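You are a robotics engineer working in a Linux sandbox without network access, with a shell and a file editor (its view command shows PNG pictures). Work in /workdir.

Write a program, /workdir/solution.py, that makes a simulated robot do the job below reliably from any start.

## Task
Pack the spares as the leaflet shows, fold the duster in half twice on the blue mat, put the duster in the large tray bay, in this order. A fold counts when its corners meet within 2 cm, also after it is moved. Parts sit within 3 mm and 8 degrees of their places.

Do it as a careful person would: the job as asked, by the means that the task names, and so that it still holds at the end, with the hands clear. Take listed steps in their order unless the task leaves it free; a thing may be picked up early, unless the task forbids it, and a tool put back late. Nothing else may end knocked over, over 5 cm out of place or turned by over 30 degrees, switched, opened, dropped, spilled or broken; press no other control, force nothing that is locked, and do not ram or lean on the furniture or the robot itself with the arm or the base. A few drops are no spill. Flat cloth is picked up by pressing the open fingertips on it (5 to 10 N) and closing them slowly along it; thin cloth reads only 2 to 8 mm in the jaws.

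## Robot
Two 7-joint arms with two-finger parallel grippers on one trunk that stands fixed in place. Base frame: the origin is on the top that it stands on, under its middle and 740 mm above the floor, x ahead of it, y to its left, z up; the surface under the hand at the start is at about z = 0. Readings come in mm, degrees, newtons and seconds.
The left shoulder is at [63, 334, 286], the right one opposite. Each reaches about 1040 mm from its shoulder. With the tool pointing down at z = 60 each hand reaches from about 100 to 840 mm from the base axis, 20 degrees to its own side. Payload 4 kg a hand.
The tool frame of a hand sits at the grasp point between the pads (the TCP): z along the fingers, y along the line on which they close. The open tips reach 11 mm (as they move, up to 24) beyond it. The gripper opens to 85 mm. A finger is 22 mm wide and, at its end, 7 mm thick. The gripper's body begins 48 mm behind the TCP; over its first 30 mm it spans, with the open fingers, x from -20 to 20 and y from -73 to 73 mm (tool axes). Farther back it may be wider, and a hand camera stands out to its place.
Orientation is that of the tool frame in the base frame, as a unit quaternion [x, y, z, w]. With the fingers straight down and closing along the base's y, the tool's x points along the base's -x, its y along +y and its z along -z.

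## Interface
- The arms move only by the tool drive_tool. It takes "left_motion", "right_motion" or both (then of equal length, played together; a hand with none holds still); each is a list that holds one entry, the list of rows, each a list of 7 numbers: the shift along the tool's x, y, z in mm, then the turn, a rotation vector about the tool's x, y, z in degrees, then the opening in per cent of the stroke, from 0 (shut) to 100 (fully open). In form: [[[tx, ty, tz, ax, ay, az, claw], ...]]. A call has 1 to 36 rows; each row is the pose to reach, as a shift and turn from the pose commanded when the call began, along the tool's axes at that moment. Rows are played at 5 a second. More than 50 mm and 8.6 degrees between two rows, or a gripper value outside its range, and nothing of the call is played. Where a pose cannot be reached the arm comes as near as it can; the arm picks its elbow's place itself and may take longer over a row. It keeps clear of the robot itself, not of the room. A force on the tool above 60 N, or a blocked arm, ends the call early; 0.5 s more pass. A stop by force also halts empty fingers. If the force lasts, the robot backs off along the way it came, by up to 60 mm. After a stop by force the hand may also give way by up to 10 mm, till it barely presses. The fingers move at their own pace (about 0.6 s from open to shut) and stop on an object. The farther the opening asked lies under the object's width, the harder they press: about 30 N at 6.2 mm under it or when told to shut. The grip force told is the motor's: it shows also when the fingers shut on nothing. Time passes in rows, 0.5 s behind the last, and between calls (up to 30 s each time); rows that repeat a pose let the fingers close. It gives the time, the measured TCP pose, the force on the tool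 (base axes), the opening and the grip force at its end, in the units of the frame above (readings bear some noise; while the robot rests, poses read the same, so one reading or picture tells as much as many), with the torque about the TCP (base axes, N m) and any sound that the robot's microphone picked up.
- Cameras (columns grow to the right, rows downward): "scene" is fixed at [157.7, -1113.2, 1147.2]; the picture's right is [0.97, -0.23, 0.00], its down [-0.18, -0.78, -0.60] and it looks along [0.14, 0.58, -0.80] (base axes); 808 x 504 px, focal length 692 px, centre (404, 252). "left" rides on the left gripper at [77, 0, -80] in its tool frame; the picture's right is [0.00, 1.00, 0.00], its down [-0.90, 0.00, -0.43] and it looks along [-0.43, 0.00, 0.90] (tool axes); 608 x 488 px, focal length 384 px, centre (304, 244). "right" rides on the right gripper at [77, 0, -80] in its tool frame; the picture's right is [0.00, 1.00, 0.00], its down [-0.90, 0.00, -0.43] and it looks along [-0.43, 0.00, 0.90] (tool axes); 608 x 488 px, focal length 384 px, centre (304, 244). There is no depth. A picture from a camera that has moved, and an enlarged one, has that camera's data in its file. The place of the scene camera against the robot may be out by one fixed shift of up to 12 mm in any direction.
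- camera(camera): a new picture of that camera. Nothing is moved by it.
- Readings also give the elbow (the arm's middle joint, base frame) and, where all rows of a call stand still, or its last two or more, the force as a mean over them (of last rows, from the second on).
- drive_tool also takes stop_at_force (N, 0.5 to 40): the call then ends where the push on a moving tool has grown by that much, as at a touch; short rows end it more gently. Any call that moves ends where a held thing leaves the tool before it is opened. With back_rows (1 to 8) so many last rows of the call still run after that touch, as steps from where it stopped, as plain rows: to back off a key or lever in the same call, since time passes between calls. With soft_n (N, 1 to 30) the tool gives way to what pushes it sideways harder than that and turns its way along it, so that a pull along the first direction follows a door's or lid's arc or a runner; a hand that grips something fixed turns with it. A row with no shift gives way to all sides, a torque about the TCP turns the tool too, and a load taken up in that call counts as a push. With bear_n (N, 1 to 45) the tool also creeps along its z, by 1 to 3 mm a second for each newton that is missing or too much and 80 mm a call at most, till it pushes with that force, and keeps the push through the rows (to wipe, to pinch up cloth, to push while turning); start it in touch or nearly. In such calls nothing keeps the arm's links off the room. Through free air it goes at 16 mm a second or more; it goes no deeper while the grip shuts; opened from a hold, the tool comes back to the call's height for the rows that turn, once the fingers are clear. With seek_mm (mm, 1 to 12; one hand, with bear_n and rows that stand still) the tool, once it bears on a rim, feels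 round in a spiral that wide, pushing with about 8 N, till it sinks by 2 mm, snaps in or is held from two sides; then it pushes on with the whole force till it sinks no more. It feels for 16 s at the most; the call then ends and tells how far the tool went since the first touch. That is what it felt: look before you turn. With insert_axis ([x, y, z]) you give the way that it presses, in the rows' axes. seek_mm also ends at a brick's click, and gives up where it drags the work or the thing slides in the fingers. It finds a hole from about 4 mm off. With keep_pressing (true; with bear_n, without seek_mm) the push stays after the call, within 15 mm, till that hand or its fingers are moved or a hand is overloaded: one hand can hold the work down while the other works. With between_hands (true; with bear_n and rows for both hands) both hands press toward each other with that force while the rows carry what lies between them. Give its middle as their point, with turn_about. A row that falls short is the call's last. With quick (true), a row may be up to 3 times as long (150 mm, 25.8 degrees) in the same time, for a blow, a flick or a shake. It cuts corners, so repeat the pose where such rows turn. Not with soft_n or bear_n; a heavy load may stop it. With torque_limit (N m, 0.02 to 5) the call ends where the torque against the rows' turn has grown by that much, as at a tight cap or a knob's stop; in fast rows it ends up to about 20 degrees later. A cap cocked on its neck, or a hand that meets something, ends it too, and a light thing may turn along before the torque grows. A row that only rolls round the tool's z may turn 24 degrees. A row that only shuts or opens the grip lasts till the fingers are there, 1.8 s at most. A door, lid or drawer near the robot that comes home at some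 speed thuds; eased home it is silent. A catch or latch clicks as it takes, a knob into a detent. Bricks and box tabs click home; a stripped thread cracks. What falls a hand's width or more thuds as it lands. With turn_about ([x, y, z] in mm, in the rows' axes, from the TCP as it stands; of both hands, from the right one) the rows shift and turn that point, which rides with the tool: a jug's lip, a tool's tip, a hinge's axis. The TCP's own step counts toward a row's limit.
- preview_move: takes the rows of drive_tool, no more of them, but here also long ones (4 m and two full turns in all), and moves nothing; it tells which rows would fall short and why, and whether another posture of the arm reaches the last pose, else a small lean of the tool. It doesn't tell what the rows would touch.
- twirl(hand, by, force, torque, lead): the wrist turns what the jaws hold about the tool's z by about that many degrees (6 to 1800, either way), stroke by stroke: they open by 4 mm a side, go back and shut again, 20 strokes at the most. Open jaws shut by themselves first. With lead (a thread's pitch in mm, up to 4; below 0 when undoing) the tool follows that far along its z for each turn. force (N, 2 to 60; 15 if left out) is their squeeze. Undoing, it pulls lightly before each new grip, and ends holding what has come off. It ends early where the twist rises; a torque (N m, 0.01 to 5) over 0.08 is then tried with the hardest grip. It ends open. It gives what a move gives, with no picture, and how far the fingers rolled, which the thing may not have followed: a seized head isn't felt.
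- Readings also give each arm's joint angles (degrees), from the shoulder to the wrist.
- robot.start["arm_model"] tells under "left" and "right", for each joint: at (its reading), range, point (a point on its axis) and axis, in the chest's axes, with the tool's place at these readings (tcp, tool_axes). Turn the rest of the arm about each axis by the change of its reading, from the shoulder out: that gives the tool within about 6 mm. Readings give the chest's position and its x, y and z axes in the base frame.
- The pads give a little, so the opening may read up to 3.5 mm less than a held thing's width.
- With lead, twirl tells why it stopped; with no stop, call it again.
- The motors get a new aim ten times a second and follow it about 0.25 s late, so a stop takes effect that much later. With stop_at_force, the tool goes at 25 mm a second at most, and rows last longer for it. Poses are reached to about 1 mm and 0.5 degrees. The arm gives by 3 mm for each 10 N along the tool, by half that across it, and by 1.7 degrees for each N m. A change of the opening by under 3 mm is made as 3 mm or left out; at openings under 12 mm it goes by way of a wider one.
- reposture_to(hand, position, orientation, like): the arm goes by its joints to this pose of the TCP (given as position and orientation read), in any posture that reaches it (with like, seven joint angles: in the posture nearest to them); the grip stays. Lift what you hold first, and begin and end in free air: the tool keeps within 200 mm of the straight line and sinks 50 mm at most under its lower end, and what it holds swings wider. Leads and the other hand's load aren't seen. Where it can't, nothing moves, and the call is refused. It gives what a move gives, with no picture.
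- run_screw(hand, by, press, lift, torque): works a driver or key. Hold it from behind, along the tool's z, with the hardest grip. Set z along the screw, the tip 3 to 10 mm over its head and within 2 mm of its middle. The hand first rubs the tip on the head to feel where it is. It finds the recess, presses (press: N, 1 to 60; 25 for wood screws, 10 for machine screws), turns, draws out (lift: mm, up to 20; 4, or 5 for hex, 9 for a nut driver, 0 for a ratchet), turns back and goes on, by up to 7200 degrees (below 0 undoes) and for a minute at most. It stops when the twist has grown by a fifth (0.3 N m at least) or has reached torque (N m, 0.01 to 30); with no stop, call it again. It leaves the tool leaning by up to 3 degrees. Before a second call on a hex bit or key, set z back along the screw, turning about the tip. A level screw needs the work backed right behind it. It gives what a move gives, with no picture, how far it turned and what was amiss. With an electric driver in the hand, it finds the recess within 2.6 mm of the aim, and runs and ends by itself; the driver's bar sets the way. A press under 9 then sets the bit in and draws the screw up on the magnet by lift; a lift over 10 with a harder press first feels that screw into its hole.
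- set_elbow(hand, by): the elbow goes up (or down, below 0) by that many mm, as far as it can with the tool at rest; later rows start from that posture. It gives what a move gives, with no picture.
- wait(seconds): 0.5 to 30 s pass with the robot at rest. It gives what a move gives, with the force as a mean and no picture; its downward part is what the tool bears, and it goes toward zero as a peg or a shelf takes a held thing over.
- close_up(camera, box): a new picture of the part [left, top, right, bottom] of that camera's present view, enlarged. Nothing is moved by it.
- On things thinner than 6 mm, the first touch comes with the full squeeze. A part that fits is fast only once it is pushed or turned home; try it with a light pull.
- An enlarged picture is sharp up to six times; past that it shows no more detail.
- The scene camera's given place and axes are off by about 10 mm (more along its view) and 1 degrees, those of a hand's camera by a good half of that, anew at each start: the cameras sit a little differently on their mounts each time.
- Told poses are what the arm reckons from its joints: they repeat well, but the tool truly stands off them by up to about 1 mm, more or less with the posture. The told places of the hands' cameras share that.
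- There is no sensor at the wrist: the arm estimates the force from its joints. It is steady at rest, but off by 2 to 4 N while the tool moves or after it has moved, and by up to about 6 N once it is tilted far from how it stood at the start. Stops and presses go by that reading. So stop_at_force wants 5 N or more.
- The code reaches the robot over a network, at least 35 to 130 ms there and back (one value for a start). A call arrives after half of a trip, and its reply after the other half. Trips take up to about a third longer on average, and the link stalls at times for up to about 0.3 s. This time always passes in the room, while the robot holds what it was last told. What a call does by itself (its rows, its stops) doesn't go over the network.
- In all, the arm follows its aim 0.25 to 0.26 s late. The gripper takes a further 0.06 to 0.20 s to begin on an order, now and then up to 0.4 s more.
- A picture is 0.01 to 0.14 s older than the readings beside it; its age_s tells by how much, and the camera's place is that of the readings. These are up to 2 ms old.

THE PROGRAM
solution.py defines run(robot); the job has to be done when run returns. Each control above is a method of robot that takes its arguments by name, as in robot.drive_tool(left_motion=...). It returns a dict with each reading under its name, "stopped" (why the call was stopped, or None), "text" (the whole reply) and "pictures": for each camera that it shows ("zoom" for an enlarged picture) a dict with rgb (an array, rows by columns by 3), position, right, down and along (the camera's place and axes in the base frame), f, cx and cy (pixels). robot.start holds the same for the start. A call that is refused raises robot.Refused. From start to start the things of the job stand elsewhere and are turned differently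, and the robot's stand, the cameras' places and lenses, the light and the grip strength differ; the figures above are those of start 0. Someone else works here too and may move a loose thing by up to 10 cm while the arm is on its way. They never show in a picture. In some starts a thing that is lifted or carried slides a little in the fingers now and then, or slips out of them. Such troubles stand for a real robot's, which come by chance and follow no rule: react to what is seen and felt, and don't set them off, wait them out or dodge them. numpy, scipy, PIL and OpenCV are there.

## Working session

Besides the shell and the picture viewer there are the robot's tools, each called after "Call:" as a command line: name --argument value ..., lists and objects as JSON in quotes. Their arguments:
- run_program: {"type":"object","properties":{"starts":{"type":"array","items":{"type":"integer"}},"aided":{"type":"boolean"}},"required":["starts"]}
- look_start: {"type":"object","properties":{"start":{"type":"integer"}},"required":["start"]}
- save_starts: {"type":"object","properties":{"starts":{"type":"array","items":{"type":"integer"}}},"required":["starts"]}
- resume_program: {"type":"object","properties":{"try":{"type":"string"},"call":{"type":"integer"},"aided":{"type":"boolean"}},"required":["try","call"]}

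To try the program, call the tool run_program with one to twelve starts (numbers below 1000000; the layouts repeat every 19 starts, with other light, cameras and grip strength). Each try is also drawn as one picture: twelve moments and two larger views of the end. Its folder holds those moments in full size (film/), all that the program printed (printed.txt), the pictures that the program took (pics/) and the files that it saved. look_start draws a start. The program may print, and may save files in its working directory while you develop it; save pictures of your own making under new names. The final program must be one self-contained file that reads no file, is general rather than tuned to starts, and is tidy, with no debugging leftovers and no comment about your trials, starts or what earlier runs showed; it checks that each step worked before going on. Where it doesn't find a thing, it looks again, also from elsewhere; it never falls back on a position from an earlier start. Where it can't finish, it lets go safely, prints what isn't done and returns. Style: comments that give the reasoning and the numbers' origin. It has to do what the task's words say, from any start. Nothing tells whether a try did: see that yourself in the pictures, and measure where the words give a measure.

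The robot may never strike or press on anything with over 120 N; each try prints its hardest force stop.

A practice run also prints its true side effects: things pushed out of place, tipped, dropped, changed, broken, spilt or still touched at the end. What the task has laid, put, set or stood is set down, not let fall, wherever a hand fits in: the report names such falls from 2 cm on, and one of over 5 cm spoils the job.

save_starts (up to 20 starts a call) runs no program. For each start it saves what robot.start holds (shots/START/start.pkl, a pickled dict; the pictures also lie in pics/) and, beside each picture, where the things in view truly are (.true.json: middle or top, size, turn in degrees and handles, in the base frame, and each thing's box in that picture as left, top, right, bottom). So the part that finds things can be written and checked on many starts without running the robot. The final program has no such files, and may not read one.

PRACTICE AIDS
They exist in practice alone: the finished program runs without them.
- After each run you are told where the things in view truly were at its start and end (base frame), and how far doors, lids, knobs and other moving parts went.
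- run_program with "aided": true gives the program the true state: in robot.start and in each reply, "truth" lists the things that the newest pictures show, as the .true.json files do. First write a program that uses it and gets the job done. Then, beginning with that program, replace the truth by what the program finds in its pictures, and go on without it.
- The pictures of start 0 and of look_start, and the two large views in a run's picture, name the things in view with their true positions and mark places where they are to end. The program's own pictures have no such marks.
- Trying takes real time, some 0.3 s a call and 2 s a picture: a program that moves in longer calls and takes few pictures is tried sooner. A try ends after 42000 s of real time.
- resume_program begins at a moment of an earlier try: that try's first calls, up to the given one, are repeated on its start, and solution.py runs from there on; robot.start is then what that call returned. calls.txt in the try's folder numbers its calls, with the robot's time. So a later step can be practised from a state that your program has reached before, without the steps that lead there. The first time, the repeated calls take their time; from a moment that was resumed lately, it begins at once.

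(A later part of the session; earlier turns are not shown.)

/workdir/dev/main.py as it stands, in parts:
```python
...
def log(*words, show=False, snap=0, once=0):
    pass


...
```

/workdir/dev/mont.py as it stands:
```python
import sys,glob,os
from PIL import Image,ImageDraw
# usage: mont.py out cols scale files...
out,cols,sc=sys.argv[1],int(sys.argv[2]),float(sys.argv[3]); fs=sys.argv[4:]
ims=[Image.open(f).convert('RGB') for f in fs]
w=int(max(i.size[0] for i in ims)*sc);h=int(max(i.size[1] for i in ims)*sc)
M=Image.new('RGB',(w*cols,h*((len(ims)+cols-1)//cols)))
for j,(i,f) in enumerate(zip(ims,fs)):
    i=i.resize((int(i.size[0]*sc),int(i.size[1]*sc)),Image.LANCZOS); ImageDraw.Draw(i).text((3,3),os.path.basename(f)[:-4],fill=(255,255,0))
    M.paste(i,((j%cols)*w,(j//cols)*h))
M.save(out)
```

```bash
cd /workdir && grep -E "^\[(71[0-9]|72[0-9])\]" runs/197_start87/log.txt | cut -c1-200; sed -n '/^71[6-9] /p;/^72[0-5] /p' runs/197_start87/joints.txt; echo; grep -E "^\[(91[0-9]|92[0-9])\]" runs/197_start91/log.txt | cut -c1-200; sed -n '/^92[0-7] /p' runs/197_start91/joints.txt; grep -h "blocked" runs/19[0-7]_*/log.txt | cut -c1-140; tail -n 12 runs/197_start87/printed.txt
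```

```text
[713]  truth 10,90,4 -138,205,5 52,107,7 176,102,4 |330
[713]  flat? 0.43 [255.3 212.8 230.4 133. ] [ 1.6 31.6 15.1 13.9] 23.9
[719]  truth 10,88,4 -114,211,6 53,107,8 175,103,4 |309
[722]   !! stopped in row 15 (left hand): the arm was blocked (upper arm on something outside); the commanded pose is now the measured one
[727]  truth 10,88,4 -155,228,1 52,108,12 164,132,4 |334
[728]  drag left [-124.2  204.1] 195.26
716 215 -23 53 : 56 35 -14 117 17 30 -105 | 420 -470 330 : -20 11 2 90 -1 79 -23
717 216 -23 99 : 52 29 -19 114 15 38 -104 | 420 -470 330 : -20 11 2 90 -1 79 -23
718 131 -73 445 : 54 9 -39 75 15 90 -46 | 420 -470 330 : -20 11 2 90 -1 79 -23
721 196 37 53 : 53 30 -16 128 19 24 -107 | 420 -470 330 : -20 11 2 90 -1 79 -23
722 184 84 29 : 9 44 -39 140 24 7 -85 | 420 -470 330 : -20 11 2 90 -1 79 -23
723 168 106 99 : 40 18 -28 138 18 27 -107 | 420 -470 330 : -20 11 2 90 -1 79 -23
724 132 -74 445 : 45 11 -52 74 18 91 -49 | 420 -470 330 : -20 11 2 90 -1 79 -23

[910]  truth -84,224,13 -82,-39,17 181,-43,4 161,206,8 |377
[910]  flat? 0.98 [268.2 267.2 269.1 271.6] [33.8  1.1  3.   2. ] 23.49
[911]  pair 2.64 0.85 0.89 0 30 [-79.9 206.2] [-82.7  12.9] 46 44 5
[911]  flat? 0.98 [268.2 267.2 269.1 271.6] [33.8  1.1  3.   2. ] 23.49
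[911]   flip 1
[919]   pinched ('l', 26, 6.4) ('r', 28, 2.4)
[922]   singly left 2.4
[924]   !! stopped in row 1 (left hand): the arm was blocked (arm near the other arm); the commanded pose is now the measured one
[929]  tail [ 37.7 -65.7] 60.86 30.5
920 135 -35 312 : 57 11 -26 94 5 76 -39 | 272 -170 313 : 149 13 129 112 -10 77 -62
921 2 -165 300 : 78 30 -32 72 16 82 -64 | 139 -303 294 : 162 35 174 130 -3 86 -32
922 6 -162 295 : 77 30 -32 74 16 81 -64 | 147 -295 284 : 164 34 172 131 -4 83 -35
923 6 -162 295 : 78 30 -32 74 16 81 -64 | 147 -296 284 : 164 34 172 131 -4 83 -35
924 6 -162 295 : 78 30 -32 74 16 81 -64 | 147 -296 284 : 164 34 172 131 -4 83 -35
926 106 -182 323 : 69 32 -31 65 16 88 -51 | 147 -296 284 : 164 34 172 131 -4 83 -35
927 152 62 39 : 59 30 -16 136 29 17 -55 | 147 -296 284 : 164 34 172 131 -4 83 -35
[195]   blocked 12.17
[216]   blocked 11.75
[237]   blocked 3.3
[274]   blocked 12.61
[293]   blocked 11.76
[334]   blocked 41.64
[353]   blocked 35.43
[372]   blocked 34.92
[393]   blocked 24.7
[129]   blocked 13.45
[104]   !! stopped in row 6 (left hand): the arm was blocked (upper arm on something outside); the commanded pose is now the measured one th
[242]   !! stopped in row 5 (left hand): the arm was blocked (upper arm on something outside); the commanded pose is now the measured one th
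[115]   !! stopped in row 1 (left hand): the arm was blocked (arm near the other arm); the commanded pose is now the measured one
[149]   !! stopped in row 10 (left hand): the arm was blocked (upper arm on something outside); the commanded pose is now the measured one t
[165]   !! stopped in row 3 (left hand): the arm was blocked (upper arm on something outside); the commanded pose is now the measured one th
[166]   !! stopped in row 2 (left hand): the arm was blocked (upper arm on something outside); the commanded pose is now the measured one th
[722]   !! stopped in row 15 (left hand): the arm was blocked (upper arm on something outside); the commanded pose is now the measured one
[924]   !! stopped in row 1 (left hand): the arm was blocked (arm near the other arm); the commanded pose is now the measured one
The duster is not folded neatly enough: beginning again.
The duster is not folded neatly enough: beginning again.
Not done: the duster is not folded and put away (it does not lie in the bay with its corners together).
```

```bash
cd /workdir && cat dev/src/a_head.py dev/src/c_move.py dev/src/d_bench.py
```

```text
"""Pack the spares, fold the duster twice on the mat and lay it in the large tray bay.

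Lengths are in mm and angles in degrees. Sizes of the things are their catalogue sizes;
where the things stand is always read from the pictures of the two hand cameras.
"""
import cv2
import numpy as np
from scipy import ndimage
from scipy.optimize import least_squares
from scipy.spatial.transform import Rotation

HANDS = ("left", "right")
UP = np.array([0.0, 0.0, 1.0])
STROKE = 85.0                              # full opening of the jaws
CAMERA_AT = np.array([77.0, 0.0, -80.0])   # hand camera in the tool frame
CAMERA_TILT = 25.5                         # its axis against the tool's: asin(0.43)
WRIST = 310.0                              # TCP to the centre of the wrist
SHOULDER = {"left": np.array([63.0, 334, 286]), "right": np.array([63.0, -334, 286])}
FOLDED_ARM = 262.0                         # least shoulder-to-wrist span the elbow allows

# The tray in its own frame: u along the rows of holders, v from the bay to the holders.
TRAY_HALF = (113.0, 165.0)
TRAY_FLOOR, TRAY_RIM = 4.0, 24.0
BAY_CENTRE, BAY_HALF = (0.0, -64.0), (110.0, 95.0)
DIVIDER = 31.0                             # v of the wall between the bay and the holders
RING_TOP, RING_WALL = 20.0, 3.0
MAT_HALF, MAT_TOP = 190.0, 3.0
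DUSTER = 270.0                             # side of the open duster


class Spare:
    """A part. `bands` are its stretches as (colour, width, (from height, to height)), the telling one
    first; `tips` is the height above its foot at which the fingertips hold it; `seat` is its holder
    in the tray frame and `holder` that holder's colour."""

    def __init__(self, name, size, height, bands, tips, seat, holder):
        self.name, self.size, self.height, self.bands = name, size, height, bands
        self.tips, self.seat, self.holder = tips, seat, holder
        self.colour, _, self.band = bands[0]
        self.boxy = size[0] != size[1]
        self.two_headed = bands[0][0] == bands[-1][0]   # both ends look alike from afar
        self.radius = np.hypot(*size) / 2 if self.boxy else size[0] / 2
        self.play = 1.0 if self.boxy else 1.5     # between it and its holder, each side
        self.skin, self.normals, self.paint = self.sample()
        self.colours = np.array([colour for colour, _, _ in bands])[self.paint]

    def sample(self):
        """Some 300 evenly spread points of the surface, with their normals and their band's number."""
        x, y, z = grid = np.mgrid[-20:20, -20:20, -2:66] + 0.5
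        solid = np.zeros(x.shape, int)
        for k, (_, width, (low, high)) in enumerate(self.bands):
            across = (abs(x) < width / 2) & (abs(y) < self.size[1] / 2) if self.boxy else np.hypot(x, y) < width / 2
            solid[across & (low < z) & (z < high)] = k + 1
        slope = -np.array(np.gradient(ndimage.gaussian_filter(np.float32(solid > 0), 1.0)))
        shell = np.flatnonzero((solid > 0) & ~ndimage.binary_erosion(solid > 0))
        chosen = np.random.default_rng(0).permutation(shell)[:300]
        normals = slope.reshape(3, -1).T[chosen]
        normals /= np.linalg.norm(normals, axis=1, keepdims=True) + 1e-9
        return grid.reshape(3, -1).T[chosen] + normals / 2, normals, solid.ravel()[chosen] - 1


def nozzle(colour, u):
    return Spare(colour + " nozzle", (18, 18), 46, ((colour, 18, (13, 31)), ("brass", 18, (0, 13))), 19, (u, 65), colour)


# In the order of the leaflet's steps 2 to 7, each with the holder that the leaflet shows.
SPARES = (
    Spare("oil dropper", (30, 30), 74, (("amber", 30, (1, 47)), ("amber", 23, (47, 52)), ("plain", 16, (52, 64))),
          26, (-81, 129), "amber"),
    Spare("grease pot", (36, 36), 32, (("blue", 36, (24, 32)), ("plain", 34, (0, 24))), 20, (-27, 129), "blue"),
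    Spare("test wire spool", (33, 33), 34, (("black", 33, (32, 34)), ("copper", 30, (2, 32)), ("black", 33, (0, 2))),
          20, (27, 129), "brown"),
    Spare("fuse pack", (36, 22), 32, (("plain", 36, (0, 32)),), 19, (81, 129), "bright"),
    Spare("spare sensor", (22, 22), 46, (("black", 22, (36, 46)), ("plain", 21, (0, 36))), 22, (81, 65), "black"),
    nozzle("green", 27), nozzle("yellow", -27), nozzle("red", -81),
)
RINGED = tuple(s for s in SPARES if s.holder in ("amber", "blue", "green", "yellow", "red"))   # these mark the tray


class Trouble(Exception):
    """A step that could not be finished."""


def heading(angle):
    a = np.radians(angle)
    return np.array([np.cos(a), np.sin(a), 0.0])


def bearing(d):
    return np.degrees(np.arctan2(d[1], d[0]))


def wrap(angle, period=360.0):
    return (angle + period / 2) % period - period / 2


def unit(d):
    return d / max(np.linalg.norm(d), 1e-9)


def at_height(p, z):
    return np.array([p[0], p[1], z], float)


class Frame:
    """A place and a turn on the table; calling it maps (u, v, z) to the base frame."""

    def __init__(self, centre, yaw):
        self.centre, self.yaw = at_height(centre, 0), float(yaw)
        self.u, self.v = heading(yaw), heading(yaw + 90)

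    def __call__(self, u, v, z=0.0):
        u, v, z = (np.asarray(x, float)[..., None] for x in (u, v, z))
        return self.centre + u * self.u + v * self.v + z * UP

    def local(self, p):
        d = np.asarray(p, float)[..., :2] - self.centre[:2]
        return np.stack([d @ self.u[:2], d @ self.v[:2]], -1)


# --------------------------------------------------------------------------- motion

def tip_length(gap):
    """How far the fingertips stand beyond the TCP: the linkage draws them back as the jaws open."""
    return float(np.interp(gap, (0, 20, 45, 60, STROKE), (24, 24, 21.5, 18, 11)))


class Pose:
    """A TCP pose. At yaw 0 the jaws close along the base's y, and the camera is always on the side
    yaw + 180. `lean` is a level vector: where the fingers point, and by how many degrees off plumb.
    The wrists can turn from yaw -30 to 300, so yaws are never wrapped."""

    def __init__(self, place, yaw, lean=np.zeros(3), gap=None):
        self.place, self.yaw, self.lean, self.gap = np.array(place, float), yaw, np.array(lean, float), gap

    @property
    def turn(self):
        tip = Rotation.from_rotvec(np.cross(self.lean, UP), degrees=True)
        return tip * Rotation.from_euler("z", self.yaw, degrees=True) * Rotation.from_quat([0, 1, 0, 0])

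    def but(self, **changes):
        return Pose(**{**vars(self), **changes})

    def shifted(self, d):
        return self.but(place=self.place + d)

    def toward(self, other, t):
        mix = [a + t * (b - a) for a, b in zip((self.place, self.yaw, self.lean), (other.place, other.yaw, other.lean))]
        return Pose(*mix, other.gap)

    def eased(self, hand, way=None):
        """Near its own foot the arm can't hold the tool plumb, as the elbow folds only so far. Lean the
        fingers toward `way` (by default toward the foot) until the wrist is far enough out."""
        way = unit(at_height(SHOULDER[hand] - self.place, 0)) if way is None else way
        for extra in np.arange(0, 45, 0.5):
            pose = self.but(lean=self.lean + extra * way)
            if np.linalg.norm(pose.place - pose.turn.apply(WRIST * UP) - SHOULDER[hand]) >= FOLDED_ARM:
                break
        return pose

    @staticmethod
    def of_tips(tips, yaw, lean, gap):
        """The pose that has the middle between the fingertips at `tips`."""
        pose = Pose(tips, yaw, lean, gap)
        return pose.shifted(-pose.turn.apply(tip_length(gap) * UP))

    @staticmethod
    def looking(target, distance, yaw, slant=0.0, gap=0.0):
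        """The pose whose camera looks at `target`, `slant` degrees off straight down."""
        pose = Pose(target, yaw, (CAMERA_TILT - slant) * heading(yaw + 180), gap)
        axis = np.array([-np.sin(np.radians(CAMERA_TILT)), 0, np.cos(np.radians(CAMERA_TILT))])
        return pose.shifted(-pose.turn.apply(distance * axis + CAMERA_AT))


def row_count(legs, step, turn):
    """How many rows of that length and turn the longest of these pairs of poses needs."""
    return max(int(np.ceil(max(np.linalg.norm(a.place - b.place) / step, (abs(a.yaw - b.yaw) + np.linalg.norm(a.lean - b.lean)) / turn, 1)))
               for a, b in legs)


class Arms:
    """Absolute moves on top of drive_tool, whose rows count from the pose last commanded."""

    def __init__(self, robot):
        self.robot, self.now = robot, robot.start
        self.aim, self.unsure = {}, set()
        for hand in HANDS:
            self.aim[hand] = self.measured(hand, 0.0).but(gap=min(self.width(hand), STROKE))

    def measured(self, hand, near=None):
        turn = Rotation.from_quat(self.now[hand + "_orientation"])
        axis = turn.apply(UP)
        lean = unit(at_height(axis, 0)) * np.degrees(np.arccos(np.clip(-axis[2], -1, 1)))
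        yaw = bearing((Rotation.from_rotvec(np.cross(UP, lean), degrees=True) * turn).apply([-1, 0, 0]))
        near = self.aim[hand].yaw if near is None else near
        gap = self.aim[hand].gap if hand in self.aim else None
        return Pose(self.now[hand + "_position"], near + wrap(yaw - near), lean, gap)

    def width(self, hand):
        return self.now[hand + "_gripper_width"]

    def gripping(self, hand):
        return self.width(hand) > 0.45 and self.now[hand + "_grip_force"] > 2.5   # one layer of cloth reads 0.5 mm or more

    def force(self, hand):
        return np.array(self.now[hand + "_contact_force"], float)

    def motions(self, rows):
        """{hand: [Pose, ...]} as the robot takes it: along the tool's axes, from the pose last commanded."""
        motions = {}
        for hand, poses in rows.items():
            back = self.aim[hand].turn.inv()
            motions[hand + "_motion"] = [[
                [*back.apply(p.place - self.aim[hand].place).tolist(),
                 *(back * p.turn).as_rotvec(degrees=True).tolist(),
                 float(np.clip((p.gap or 0) / STROKE * 100, 0, 100))] for p in poses]]
        return motions

    def can(self, rows):
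        """Whether the arms could pass through {hand: [Pose, ...]}, by the robot's own reckoning."""
        # The way there is split in two, so that a turn by over 180 degrees can be told from one the other way round.
        motions = self.motions({hand: [self.aim[hand].toward(poses[0], 0.5), *poses] for hand, poses in rows.items()})
        for (steps,) in motions.values():
            for before, row in zip(steps, steps[1:]):
                turn = np.array(row[3:6])
                row[3:6] = min(turn, turn - 360 * unit(turn), key=lambda t: np.linalg.norm(t - before[3:6])).tolist()
        return "fall short" not in self.robot.preview_move(**motions)["text"]

    def play(self, rows, **options):
        """Drive through {hand: [Pose, ...]}. True if every row was played and reached."""
        for first in range(0, len(next(iter(rows.values()))), 36):
            chunk = {hand: poses[first:first + 36] for hand, poses in rows.items()}
            self.now = self.robot.drive_tool(**self.motions(chunk), **options)
            done = not self.now["stopped"]
            for hand, poses in chunk.items():
                self.aim[hand] = poses[-1]
                there = self.measured(hand)
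                off = np.linalg.norm(there.place - poses[-1].place)
                twist = np.degrees((there.turn.inv() * poses[-1].turn).magnitude())
                loaded = np.linalg.norm(self.force(hand)) > 5
                # After a stop or a press the robot's aim is only roughly known, and a loaded arm gives:
                # take the reading for it, and once more when the hand is next in free air.
                if self.now["stopped"] or "bear_n" in options or off > 8 or twist > 3:
                    self.aim[hand] = there
                    self.unsure.add(hand)
                    done = done and ("bear_n" in options or (off < 15 and twist < 5))
                elif not loaded and (hand in self.unsure or off > 2.5 or twist > 1):
                    self.aim[hand] = there
                    self.unsure.discard(hand)
            if not done:
                return False
        return True

    def go(self, step=45.0, ease=None, **ways):
        """Straight lines through the waypoints given as left= and right=, `step` mm a row. Other
        keywords go to drive_tool. A waypoint without a gap keeps the jaws as they are."""
        options = {k: ways.pop(k) for k in list(ways) if k not in HANDS}
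        ways = {hand: way if isinstance(way, list) else [way] for hand, way in ways.items()}
        rows = {hand: [self.aim[hand]] for hand in ways}
        for goals in zip(*ways.values()):
            legs = {}
            for hand, goal in zip(ways, goals):
                start = rows[hand][-1]
                legs[hand] = start, goal.but(gap=start.gap if goal.gap is None else goal.gap).eased(hand, ease)
            count = row_count(legs.values(), step, 6.5)
            for k in range(1, count + 1):
                # A row may turn by 8.6 degrees. Where the easing sets in suddenly, one has to be split.
                row = {hand: (rows[hand][-1], a.toward(b, k / count).eased(hand, ease)) for hand, (a, b) in legs.items()}
                parts = row_count(row.values(), 49.0, 8.2)
                for hand, (a, b) in row.items():
                    rows[hand] += [a.toward(b, j / parts) for j in range(1, parts + 1)]
        return self.play({hand: r[1:] for hand, r in rows.items()}, **options)

    def reposture(self, hand, pose, joints):
        """Go there by the joints, into the posture nearest to these angles, if the robot finds a way."""
        try:
            self.now = self.robot.reposture_to(hand=hand, position=pose.place.tolist(),
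                                               orientation=pose.turn.as_quat().tolist(), like=joints)
        except self.robot.Refused:
            return
        self.aim[hand] = self.measured(hand, pose.yaw)

    def settle(self, hand, pose):
        """Go there and take out what the joints' friction leaves over, about a millimetre."""
        self.go(30.0, **{hand: pose})
        for _ in range(2):
            there = self.measured(hand)
            if np.linalg.norm((there.place - pose.place)[:2]) < 0.4:
                break
            self.aim[hand] = there
            self.go(**{hand: pose})

    def jaws(self, steps=1, **gaps):
        self.play({hand: [self.aim[hand].but(gap=self.aim[hand].gap + (gap - self.aim[hand].gap) * k / steps)
                          for k in range(1, steps + 1)] for hand, gap in gaps.items()})

    def lift(self, z, *hands, step=30.0):
        """Straight up to that height, for those of the hands that are lower."""
        ways = {h: self.aim[h].but(place=at_height(self.aim[h].place, z)) for h in hands if self.aim[h].place[2] < z}
        return self.go(step, **ways) if ways else True

    def touch(self, hand, depth, force=5.0):
        """Sink by `depth` at most, until something is felt. True if it was."""
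        self.go(3.0, stop_at_force=force, **{hand: self.aim[hand].shifted(-depth * UP)})
        return "force" in (self.now["stopped"] or "")


# --------------------------------------------------------------------------- the bench

PARKED = {"left": Pose((220, 110, 330), 135), "right": Pose((420, -470, 330), 135)}
ELBOW_UP = {"left": [54, -5, 0, 107, 0, 78, -2], "right": [-21, 10, 0, 91, 0, 79, -21]}   # joints there, with the rolls at 0
HOVER = 165.0   # TCP height from which what lies under the tool shows clear of the fingers and their load


class Bench:
    """The robot with what it has learnt about its cameras and the table."""

    def __init__(self, robot):
        self.robot, self.arms = robot, Arms(robot)
        self.mount = {hand: np.zeros(6) for hand in HANDS}
        self.white = {hand: np.ones(3) for hand in HANDS}
        self.tray = self.mat = None

    def look(self, hand, pose=None):
        arms = self.arms
        if pose is not None and not arms.go(**{hand: pose}) and np.linalg.norm(arms.aim[hand].place - pose.place) > 80:
            self.park(hand)   # the robot itself was in the way
            arms.go(**{hand: pose})
        picture = self.robot.camera(camera=hand)["pictures"][hand]
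        return View(picture, self.mount[hand], self.white[hand])

    def park(self, hand):
        """Up and back toward the arm's own side, in one line: a stretched arm can't go straight up.
        Work near its foot can wind the upper arm round, which would cost it reach; that is undone here."""
        arms, pose = self.arms, PARKED[hand]
        if np.linalg.norm(arms.aim[hand].place - pose.place) > 5:
            arms.go(**{hand: pose})
        if abs(np.subtract(arms.now[hand + "_joint angles"], ELBOW_UP[hand])).max() > 35:
            arms.reposture(hand, pose, ELBOW_UP[hand])

    def find_tray(self):
        """Look over the right arm's part of the table until the tray shows."""
        for x, y in ((400, -430), (480, -300), (420, -600), (300, -560), (560, -460)):
            tray = self.look("right", Pose((x, y, 330), 135)).tray()
            if tray is not None:
                self.tray = tray
                return
        raise Trouble("the tray was not found")

    def rings(self, view, reach, spares=RINGED):
        """Sightings of those empty holders that lie clear of the picture's edge and the fingers."""
        found = []
        for spare in spares:
            x, y = view.project(self.tray(*spare.seat, RING_TOP / 2))
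            if 35 < x < 573 and 35 < y < (255 if abs(x - 304) < 150 else 300):
                centre, quality = view.holder(spare, self.tray, reach)
                if quality > 0.4:
                    found.append((view, spare, view.project(centre)))
        return found

    def learn_tray(self):
        """Find the tray. Its grey floor tells the right camera's colour cast, its rings the true mount."""
        self.find_tray()
        # Near and far, turned and shifted: only so do a mount's shift and its twist come apart.
        views = [self.look("right", Pose(self.tray(u, v, z), self.tray.yaw + yaw)) for u, v, z, yaw in
                 ((-30, 30, 300, 180), (-20, 90, 170, 180), (-30, 70, 160, 265), (40, 110, 290, 265), (-30, 110, 170, 90))]
        floor = np.concatenate([view.plan(view.rgb, Frame(self.tray(u, -10), 0), TRAY_FLOOR, 16, 2).reshape(-1, 3)
                                for view in views for u in (-55, 55)])
        grey = np.median(floor[floor.min(axis=1) > 75], axis=0)   # not the fingers, nor outside the picture
        self.white["right"] = grey / grey[1]
        for view in views:
            view.set_white(self.white["right"])
        for reach in (20, 5):
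            seen = [s for view in views for s in self.rings(view, reach)]
            if len(seen) < 10:
                return False
            self.mount["right"], self.tray, miss = fit_mount(
                views, lambda tray: [view.project(tray(*spare.seat, (TRAY_FLOOR + RING_TOP) / 2)) - px for view, spare, px in seen],
                self.tray, self.mount["right"])
        log("calibrated right", self.mount["right"], len(seen), miss, self.tray.centre, self.tray.yaw)
        return miss < 0.6

    def learn_mat(self):
        """Find the mat, with its u toward the tray. Its blue and its edges calibrate the left camera."""
        for x, y in ((130, -110), (300, -100), (200, 50), (250, -220)):
            view = self.look("left", Pose.looking((x, y, 0), 480, 135))
            if (mat := view.mat()) is not None:
                break
        else:
            return False
        toward = bearing(self.tray.centre - mat.centre)
        self.mat = mat = Frame(mat.centre, toward + wrap(mat.yaw - toward, 90))
        blue = np.median(view.rgb[view.colour("mat") > 0.9], axis=0)
        self.white["left"] = blue / blue[1] / np.exp((-0.31, 0, 0.26))   # the mat's own colour under white light
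        views = [self.look("left", Pose.looking(mat(u, v), distance, mat.yaw + yaw, slant)) for u, v, distance, yaw, slant in
                 ((-40, 40, 480, 180, 0), (-110, 150, 240, 180, 25), (-70, 90, 330, 100, 20), (90, 110, 250, 180, 5), (20, 90, 400, 260, 10))]
        for reach in (25, 6):
            seen = [(view, k, view.mat_edge(Frame(self.mat.centre, self.mat.yaw + k), reach)) for view in views for k in (0, 90, 180, 270)]
            if sum(len(px) for _, _, px in seen) < 60:
                return False
            self.mount["left"], self.mat, miss = fit_mount(
                views, lambda mat: [(Frame(mat.centre, mat.yaw + k).local(view.hit(px, MAT_TOP))[:, 0] - MAT_HALF)
                                    * view.f / view.place[2] for view, k, px in seen], self.mat, self.mount["left"])
        log("calibrated left", self.mount["left"], sum(len(px) for _, _, px in seen), miss, self.mat.centre, self.mat.yaw, show=True)
        return miss < 0.6

    def get_bearings(self):
        self.arms.jaws(left=0, right=0)   # shut fingers hide least of the picture
        self.park("left")
        if not any(self.learn_tray() for _ in range(3)):
            raise Trouble("the right camera could not be calibrated on the tray's rings")
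        self.park("right")
        if not any(self.learn_mat() for _ in range(3)):
            raise Trouble("the blue mat was not found")
        self.park("left")
```

```bash
cd /workdir && cat > dev/snag.py <<'EOF'
import glob,re,sys
for d in [d for g in sys.argv[1].split(',') for d in sorted(glob.glob('/workdir/runs/'+g))]:
    L=open(d+'/log.txt').read().split('\n'); a=None;buf=[]
    for l in L:
        if ' flat? ' in l:
            b=float(l.split()[2])
            if a and a>0.85 and b<a-0.12 and any(k in ''.join(buf) for k in('rolled','smoothed','untucked')) and 'pinched' not in ''.join(buf):
                print(d[-11:],a,b); print('\n'.join(x[:130] for x in buf))
            a,buf=b,[]
        else: buf.append(l)
EOF
python3 dev/snag.py '191_*,192_*,195_*,197_*'; cat runs/19[1257]_*/log.txt | grep -c -E "rolled|untucked"
```

```text
191_start58 0.97 0.83
[703]   !! left hand out of reach, approached as far as the arm can: row 3 (row 3: the arm would meet the robot's body; short by 1
[703]   !! short ('l', [-70.0, -69.0, 1.0])
[704]   rolled 24.88 64,112,4 -201,110,12 -172,-103,10 53,-118,9 |341
[706]  truth -201,110,12 64,112,4 53,-118,9 -172,-103,10 |341 0.82
192_start72 1.0 0.17
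[268]   rolled 8.8 -103,189,11 -98,-82,19 156,-71,4 169,194,4 |384
[272]   !! left hand out of reach, approached as far as the arm can: row 1 (row 1: the arm would meet the other arm; short by 45.0
[272]   !! short ('l', [-109.0, -109.0, -45.0])
[273]   rolled 16.49 -103,189,11 -98,-82,19 157,-73,4 169,194,4 |384
[274]   !! left hand out of reach, approached as far as the arm can: row 1 (row 1: the arm would meet the other arm; short by 42.0
[274]   !! short ('l', [36.0, -238.0, -392.0])
[275]  truth 169,194,4 -103,189,11 -98,-82,19 157,-73,4 |384 0.96
[276]   !! left hand out of reach, approached as far as the arm can: row 1 (row 1: the arm would meet the other arm; short by 43.0
[276]   !! short ('l', [61.0, -123.0, -412.0])
[277]  truth 169,194,4 -103,189,11 -98,-82,19 157,-73,4 |384 0.96
195_start69 0.96 0.07
[113]   ?? cannot fall short: row 4 (row 4: the arm would meet the robot's body; short by 4.0 mm and 0.0 degrees; no clear posture
[117]   !! left hand out of reach, approached as far as the arm can: row 3 (row 3: the arm would meet the robot's body; short by 4
[117]   !! short ('l', [4.0, 3.0, -24.0])
[118]   !! left hand out of reach, approached as far as the arm can: row 1 (row 1: the arm would meet the robot's body; short by 3
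[118]   !! short ('l', [-104.0, -102.0, -67.0])
[119]   untucked 17.09 153,-104,4 167,161,13 -99,179,20 -111,-80,21 |379
[120]   !! left hand out of reach, approached as far as the arm can: row 1 (row 1: the arm would meet the robot's body; short by 3
[120]   !! short ('l', [29.0, -204.0, -412.0])
[121]  truth 153,-104,4 167,161,13 -99,179,20 -111,-80,21 |379 0.94
[122]   !! left hand out of reach, approached as far as the arm can: row 1 (row 1: the arm would meet the robot's body; short by 4
[122]   !! short ('l', [20.0, -73.0, -432.0])
[123]  truth 153,-104,4 167,161,13 -99,179,20 -111,-80,21 |379 0.94
195_start83 0.98 0.6
[194]   !! hardest press of base, trunk or arm so far: 61 N
[195]   !! hardest press of base, trunk or arm so far: 61 N
[196]   !! hardest press of base, trunk or arm so far: 61 N
[197]   smoothed -131,172,5 130,191,15 81,-52,4 -98,46,66 |308
[198]   !! hardest press of base, trunk or arm so far: 61 N
[199]  truth -131,172,5 130,191,15 62,-40,4 -91,77,12 |286 0.58
197_start91 0.93 0.62
[743]   smoothed 169,187,19 -65,191,17 -82,-40,13 173,-80,7 |361
[745]  truth -88,171,24 -92,55,12 63,-56,4 158,168,20 |274
197_start92 0.94 0.22
[380]   rolled 14.05 153,-75,4 -115,-72,4 -111,189,7 139,163,4 |374
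[382]  truth 154,-76,4 -115,-71,4 -110,190,8 139,161,5 |375
197_start92 0.91 0.14
[650]   untucked 9.79 159,200,4 139,-66,4 -128,-16,4 -43,189,5 |359
[652]  truth 159,200,4 139,-66,4 -128,-16,4 -46,198,2 |359
197_start92 0.97 0.77
[898]   rolled 9.82 -135,-19,18 115,-54,23 154,208,13 -82,206,3 |368
[900]  truth -138,-26,17 115,-54,23 154,208,13 -82,206,3 |374
197_start92 0.96 0.46
[934]   no stroke
[934]   rolled 17.9 207,-16,17 180,226,16 -86,208,1 -28,-29,5 |369
[939]   rolled 31.4 207,-16,17 180,226,16 -86,208,1 -28,-29,5 |369
[941]  truth 207,-16,17 180,226,16 -86,208,1 -34,-37,11 |369
197_start94 0.95 0.56
[306]   smoothed 166,189,4 -89,175,22 -73,-75,15 161,-70,5 |357
[310]   smoothed 166,189,4 -89,175,22 -73,-75,15 161,-70,5 |357
[312]  truth 190,148,4 -78,168,20 9,-36,20 169,43,4 |277
361
```

```bash
cd /workdir && ls runs/197_start92/pics | head -5; ls runs/197_start92/pics | wc -l; ls runs/197_start92/pics | grep -E "^(37[0-9]|38[0-3]|64[0-9]|65[0-3]|900|941)_" | tr '\n' ' '; sed -n 1,130p dev/src/b_see.py
```

```text
000_left.json
000_left.png
000_right.json
000_right.png
000_scene.json
320
373_right.json 373_right.png 641_left.json 641_left.png 648_left.json 648_left.png 900_left.json 900_left.png 

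# --------------------------------------------------------------------------- pictures

def soft(margin, width):
    return np.clip(0.5 + margin / width, 0, 1).astype(np.float32)


class View:
    """A hand camera's picture with its corrected pose and white-balanced colour ratios."""

    def __init__(self, picture, mount=np.zeros(6), white=np.ones(3)):
        self.rgb = np.asarray(picture["rgb"], np.float32)
        self.f = picture["f"]
        self.middle = np.array([picture["cx"], picture["cy"]]) - 0.5
        axes = np.array([picture[k] for k in ("right", "down", "along")], float).T
        self.told = np.array(picture["position"], float), Rotation.from_matrix(axes).as_matrix()
        self.set_mount(mount)
        self.set_white(white)

    def set_mount(self, mount):
        place, axes = self.told
        self.place = place + axes @ mount[:3]
        self.axes = axes @ Rotation.from_rotvec(mount[3:], degrees=True).as_matrix()

    def set_white(self, white):
        # Log ratios don't change with exposure or shade; the 6 counts tame the grain in the dark.
        logs = np.log(cv2.GaussianBlur(self.rgb, (0, 0), 0.7) / np.float32(white) + 6)
        self.rg, self.bg = logs[..., 0] - logs[..., 1], logs[..., 2] - logs[..., 1]
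        self.light = logs[..., 1]
        self.maps = {}

    def project(self, points):
        q = (np.asarray(points, float) - self.place) @ self.axes
        return q[..., :2] / np.maximum(q[..., 2:], 1.0) * self.f + self.middle

    def hit(self, pixels, z):
        """Where the rays of these pixels meet the level z."""
        n = (np.asarray(pixels, float) - self.middle) / self.f
        rays = np.concatenate([n, np.ones_like(n[..., :1])], -1) @ self.axes.T
        return self.place + rays * ((z - self.place[2]) / np.minimum(rays[..., 2:], -1e-3))

    def plan(self, image, frame, z, half, step, outside=0.0):
        """`image` redrawn as a map of the level z: index [i, j] is (u, v) = (i, j) * step - half."""
        g = np.arange(-half, half + step / 2, step)
        px = self.project(frame(g[:, None], g[None, :], z)).astype(np.float32)
        return cv2.remap(image, px[..., 0], px[..., 1], cv2.INTER_LINEAR, borderValue=outside)

    def colour(self, name):
        """How much each pixel has that colour, 0 to 1. The limits lie midway between the colour
        and what surrounds it: wood has rg 0.23 and bg -0.39, the tray 0 and 0, the mat -0.28 and 0.24."""
        if name not in self.maps:
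            rg, bg = self.rg, self.bg
            rule = {
                "red": lambda: soft(rg - 0.6, 0.4) * soft(bg + 0.55, 0.15),
                "green": lambda: soft(-0.22 - rg, 0.4) * soft(-0.18 - bg, 0.15),
                "blue": lambda: soft(bg - 0.3, 0.35),
                "yellow": lambda: soft(-0.74 - bg, 0.45) * soft(0.36 - rg, 0.1),
                "amber": lambda: soft(rg - bg - 0.95, 0.4) * soft(0.56 - rg, 0.1) * soft(rg - 0.2, 0.1),
                "brass": lambda: soft(rg - 0.11, 0.08) * soft(0.52 - rg, 0.1) * soft(-0.58 - bg, 0.25),
                "copper": lambda: soft(rg - 0.5, 0.2) * soft(-0.5 - bg, 0.3),
                "brown": lambda: soft(rg - 0.17, 0.25) * soft(-0.3 - self.shade(), 0.2),
                "black": lambda: soft(-0.8 - self.shade(), 0.3) * soft(0.22 - abs(rg - 0.03), 0.12) * soft(0.3 - abs(bg), 0.15),
                # Steel and white plastic: the tray, which sets the white balance, is 0.12 bluer than they are.
                "plain": lambda: np.maximum(self.colour("bright") * soft(rg - bg - 0.01, 0.04), soft(0.5 - rg + bg, 0.15)
                                            * soft(cv2.GaussianBlur(rg - bg, (0, 0), 1.5) - 0.06, 0.06) * soft(self.shade() + 1, 0.3)),
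                "white": lambda: self.pale(0.19) * soft(self.shade() + 0.14, 0.15),
                "bright": lambda: self.pale(0.19) * soft(self.shade() - 0.1, 0.1),
                "wood": lambda: soft(0.11 - abs(rg - 0.24), 0.04) * soft(0.16 - abs(bg + 0.42), 0.06),
                "mat": lambda: soft(bg - rg - 0.1, 0.5),
                "orange": lambda: soft(rg - 0.42, 0.2) * soft(rg - bg - 0.7, 0.2),   # the duster has rg 0.6, bg -1
            }
            self.maps[name] = rule[name]()
        return self.maps[name]

    def pale(self, limit):
        return soft(limit - abs(self.bg), 0.2) * soft(limit - 0.02 - abs(self.rg), 0.1)

    def shade(self):
        """Log lightness against the tray's floor (wood is 0.22 darker), as the exposure changes with the view."""
        if "shade" not in self.maps:
            grey = (abs(self.rg) < 0.03) & (abs(self.bg) < 0.04) & (self.light > np.median(self.light) - 0.3)
            wood = self.colour("wood") > 0.5
            level = np.percentile(self.light[grey], 70) if grey.mean() > 0.08 else \
                np.median(self.light[wood]) + 0.22 if wood.mean() > 0.02 else np.median(self.light)
            self.maps["shade"] = self.light - level
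        return self.maps["shade"]

    def outline(self, centre, size, band, yaw=0.0):
        """Pixel outline of an upright cylinder (equal sizes) or box between two heights."""
        if size[0] == size[1]:
            a = np.linspace(0, 2 * np.pi, 40, endpoint=False)
            u, v = np.cos(a), np.sin(a)
        else:
            u, v = np.array([1, 1, -1, -1]), np.array([1, -1, -1, 1])
        frame = Frame(centre, yaw)
        rims = [frame(u * size[0] / 2, v * size[1] / 2, z) for z in band]
        return cv2.convexHull(self.project(np.concatenate(rims)).astype(np.float32))[:, 0]

    def match(self, likeness, shape, centre, z, reach):
        """Slide a silhouette over a colour map. `shape(paint, centre)` gives its inside and the part
        that may have any colour. Returns the best centre and the contrast to the fringe (1 is perfect)."""
        centre, quality = at_height(centre, z), 0.0
        for _ in range(2):
            px = self.project(centre)
            scale = self.f / max((centre - self.place) @ self.axes[:, 2], 40.0)
            half, slide = int(44 * scale) + 4, int(reach * scale) + 2
            corner = np.round(px).astype(int) - half
            if not (0 <= px[0] < likeness.shape[1] and 0 <= px[1] < likeness.shape[0]):
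                return centre, 0.0

            def paint(polygon):
                fine = np.zeros((8 * half + 4, 8 * half + 4), np.uint8)
                cv2.fillConvexPoly(fine, np.round(((polygon - corner + 0.5) * 4 - 0.5) * 16).astype(np.int32), 1, shift=4)
                return fine

            inside, free = shape(paint, centre)
            fringe = (cv2.distanceTransform(1 - inside, cv2.DIST_L2, 3) < max(10 * scale, 8)) & (inside == 0)
            inside, fringe = (np.float32(m & (free == 0)) for m in (inside > 0, fringe))
            kernel = inside / max(inside.sum(), 1) - fringe / max(fringe.sum(), 1)
            kernel = 16 * cv2.resize(kernel, (2 * half + 1,) * 2, interpolation=cv2.INTER_AREA)
            pad = half + slide + 1
            x, y = corner - slide + pad
            window = np.pad(likeness, pad)[y:y + 2 * (half + slide) + 1, x:x + 2 * (half + slide) + 1]
            score = cv2.matchTemplate(window, kernel, cv2.TM_CCORR)
            smooth = cv2.GaussianBlur(score, (0, 0), 0.8)
            i, j = np.array(np.unravel_index(smooth[1:-1, 1:-1].argmax(), (2 * slide - 1,) * 2)) + 1
            vertex = [0.5 * (a - c) / min(a - 2 * b + c, -1e-6) for a, b, c in (smooth[i, j - 1:j + 2], smooth[i - 1:i + 2, j])]
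            centre = self.hit(px + np.array([j, i]) - slide + np.clip(vertex, -1, 1), z)
            quality, reach = float(score[i, j]), 2.0
```

```bash
cd /workdir && ls runs/197_start92/pics | grep png | tr '\n' ' ' | cut -c500-1900; echo; grep -E "^\[(37[0-9]|38[0-6]|64[0-9]|65[0-6])\]" runs/197_start92/log.txt | cut -c1-150;  sed -n '/^37[6-9] /p;/^38[0-4] /p;/^64[7-9] /p;/^65[0-4] /p;/^89[7-9] /p;/^93[8-9] /p;/^94[0-2] /p' runs/197_start92/joints.txt; sed -n '380,384p' runs/197_start92/calls.txt | cut -c1-200
```

```text
03_right.png 1050_left.png 1058_left.png 1076_left.png 1087_right.png 111_right.png 113_right.png 115_right.png 117_right.png 124_right.png 135_right.png 137_right.png 139_right.png 142_right.png 151_right.png 153_right.png 155_right.png 157_right.png 160_right.png 162_right.png 164_right.png 166_right.png 168_right.png 176_right.png 185_right.png 187_right.png 189_right.png 192_right.png 201_right.png 203_right.png 205_right.png 207_right.png 209_right.png 211_right.png 222_right.png 224_right.png 226_right.png 228_right.png 230_right.png 233_right.png 248_right.png 250_right.png 253_right.png 255_right.png 257_right.png 259_right.png 261_right.png 263_right.png 265_right.png 271_right.png 278_right.png 280_right.png 282_right.png 285_right.png 291_right.png 301_right.png 303_right.png 305_right.png 307_right.png 313_right.png 323_right.png 325_right.png 327_right.png 329_right.png 331_right.png 333_right.png 335_right.png 338_right.png 340_right.png 343_left.png 355_right.png 361_left.png 373_right.png 391_left.png 397_left.png 403_left.png 423_left.png 429_left.png 448_left.png 467_left.png 473_left.png 480_left.png 502_left.png 508_left.png 520_right.png 536_left.png 557_left.png 564_left.png 570_left.png 581_right.png 597_left.png 603_left.png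 610_left.png 625_right.png 641_left.png 648_left.png 654_left.png 672_left.png 692_left.png 706_left.png 714_left.png 729_right.png 

[371]   held 2.4 8
[376]  truth 153,-75,4 -115,-72,4 -111,189,7 139,163,4 |374
[376]  flat? 0.94 [269.7 257.2 263.6 257.6] [14.1  6.5  1.4  4.4] 10.23
[380]   rolled 14.05 153,-75,4 -115,-72,4 -111,189,7 139,163,4 |374
[382]  truth 154,-76,4 -115,-71,4 -110,190,8 139,161,5 |375
[382]  flat? 0.22 [170.3 210.7 231.3 104.9] [ 3.   4.7 11.4 17. ] 89.03
[383]  pair 2.18 0.88 0.49 0 0 [-93.1 182.9] [112.7 179.9] 137 137 0
[383]  flat? 0.22 [170.3 210.7 231.3 104.9] [ 3.   4.7 11.4 17. ] 89.03
[383]   same 1
[643]   rolled 8.34 159,200,4 138,-64,4 -120,-16,4 -43,189,5 |353
[645]  truth 159,200,4 139,-66,4 -128,-16,4 -43,189,5 |359
[645]  flat? 0.91 [265.7 229.4 276.6 264.4] [8.3 9.8 3.8 6.5] 12.98
[650]   untucked 9.79 159,200,4 139,-66,4 -128,-16,4 -43,189,5 |359
[652]  truth 159,200,4 139,-66,4 -128,-16,4 -46,198,2 |359
[652]  flat? 0.14 [121.6  87.5 255.5  97.2] [19.7  2.4  2.5  0.9] 29.98
[653]  drag left [-102.5  146.7] 68.8
378 313 -146 53 : 46 51 -29 84 28 52 8 | 420 -470 328 : -19 11 4 91 -1 79 -22
379 353 -147 53 : 43 53 -29 80 28 55 13 | 420 -470 328 : -19 11 4 91 -1 79 -22
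380 353 -147 98 : 42 50 -32 78 27 60 14 | 420 -470 328 : -19 11 4 91 -1 79 -22
381 134 -98 446 : 63 12 -30 71 15 90 -46 | 420 -470 328 : -19 11 4 91 -1 79 -22
384 137 -38 220 : 56 17 -28 106 9 59 -43 | 307 -208 220 : 8 3 -18 122 1 56 -72
647 207 29 50 : 52 32 -16 126 21 24 -78 | 420 -469 329 : -27 11 -6 90 1 79 -25
648 208 38 43 : 52 32 -14 128 21 22 -77 | 420 -469 329 : -27 11 -6 90 1 79 -25
649 208 37 51 : 52 31 -15 127 20 24 -76 | 420 -469 329 : -27 11 -6 90 1 79 -25
650 208 37 96 : 48 25 -20 125 16 33 -72 | 420 -469 329 : -27 11 -6 90 1 79 -25
651 158 -87 445 : 55 11 -35 72 15 90 -43 | 420 -469 329 : -27 11 -6 90 1 79 -25
654 154 11 112 : 43 27 -41 122 28 40 9 | 420 -469 329 : -27 11 -6 90 1 79 -25
897 6 -88 53 : 84 38 -19 110 20 35 -19 | 419 -469 329 : 4 11 32 91 -6 80 -16
898 74 -19 98 : 70 27 -23 121 18 35 -8 | 419 -469 329 : 4 11 32 91 -6 80 -16
899 148 -71 446 : 67 7 -19 76 10 88 -40 | 419 -469 329 : 4 11 32 91 -6 80 -16
938 49 -171 53 : 72 48 -31 93 31 48 -34 | 420 -470 330 : -18 10 4 90 -1 79 -23
939 138 -82 99 : 55 36 -36 108 29 45 -24 | 420 -470 330 : -18 10 4 90 -1 79 -23
940 194 -106 445 : 54 15 -34 68 16 90 -39 | 420 -470 330 : -18 10 4 90 -1 79 -23
380 588.4 s drive_tool
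381 591.0 s drive_tool
382 591.1 s camera
383 591.6 s preview_move
384 594.4 s drive_tool
```

```bash
cd /workdir && python3 - <<'EOF'
import glob,json,re,os
d='runs/197_start92/'
calls=[int(l.split()[0]) for l in open(d+'calls.txt') if l.split()[-1]=='camera']
pics=sorted([p for p in glob.glob(d+'pics/*.png') if not os.path.basename(p).startswith('000')],key=lambda p:int(os.path.basename(p).split('_')[0]))
print(len(calls),len(pics))
m=dict(zip(calls,pics))
sel=[m[c] for c in (376,382,645,652,900,941)]
print(sel)
os.system('python3 dev/mont.py tmp/m.png 3 0.8 '+' '.join(sel))
EOF
```

```text
157 157
['runs/197_start92/pics/423_left.png', 'runs/197_start92/pics/429_left.png', 'runs/197_start92/pics/706_left.png', 'runs/197_start92/pics/714_left.png', 'runs/197_start92/pics/969_left.png', 'runs/197_start92/pics/1011_left.png']
```

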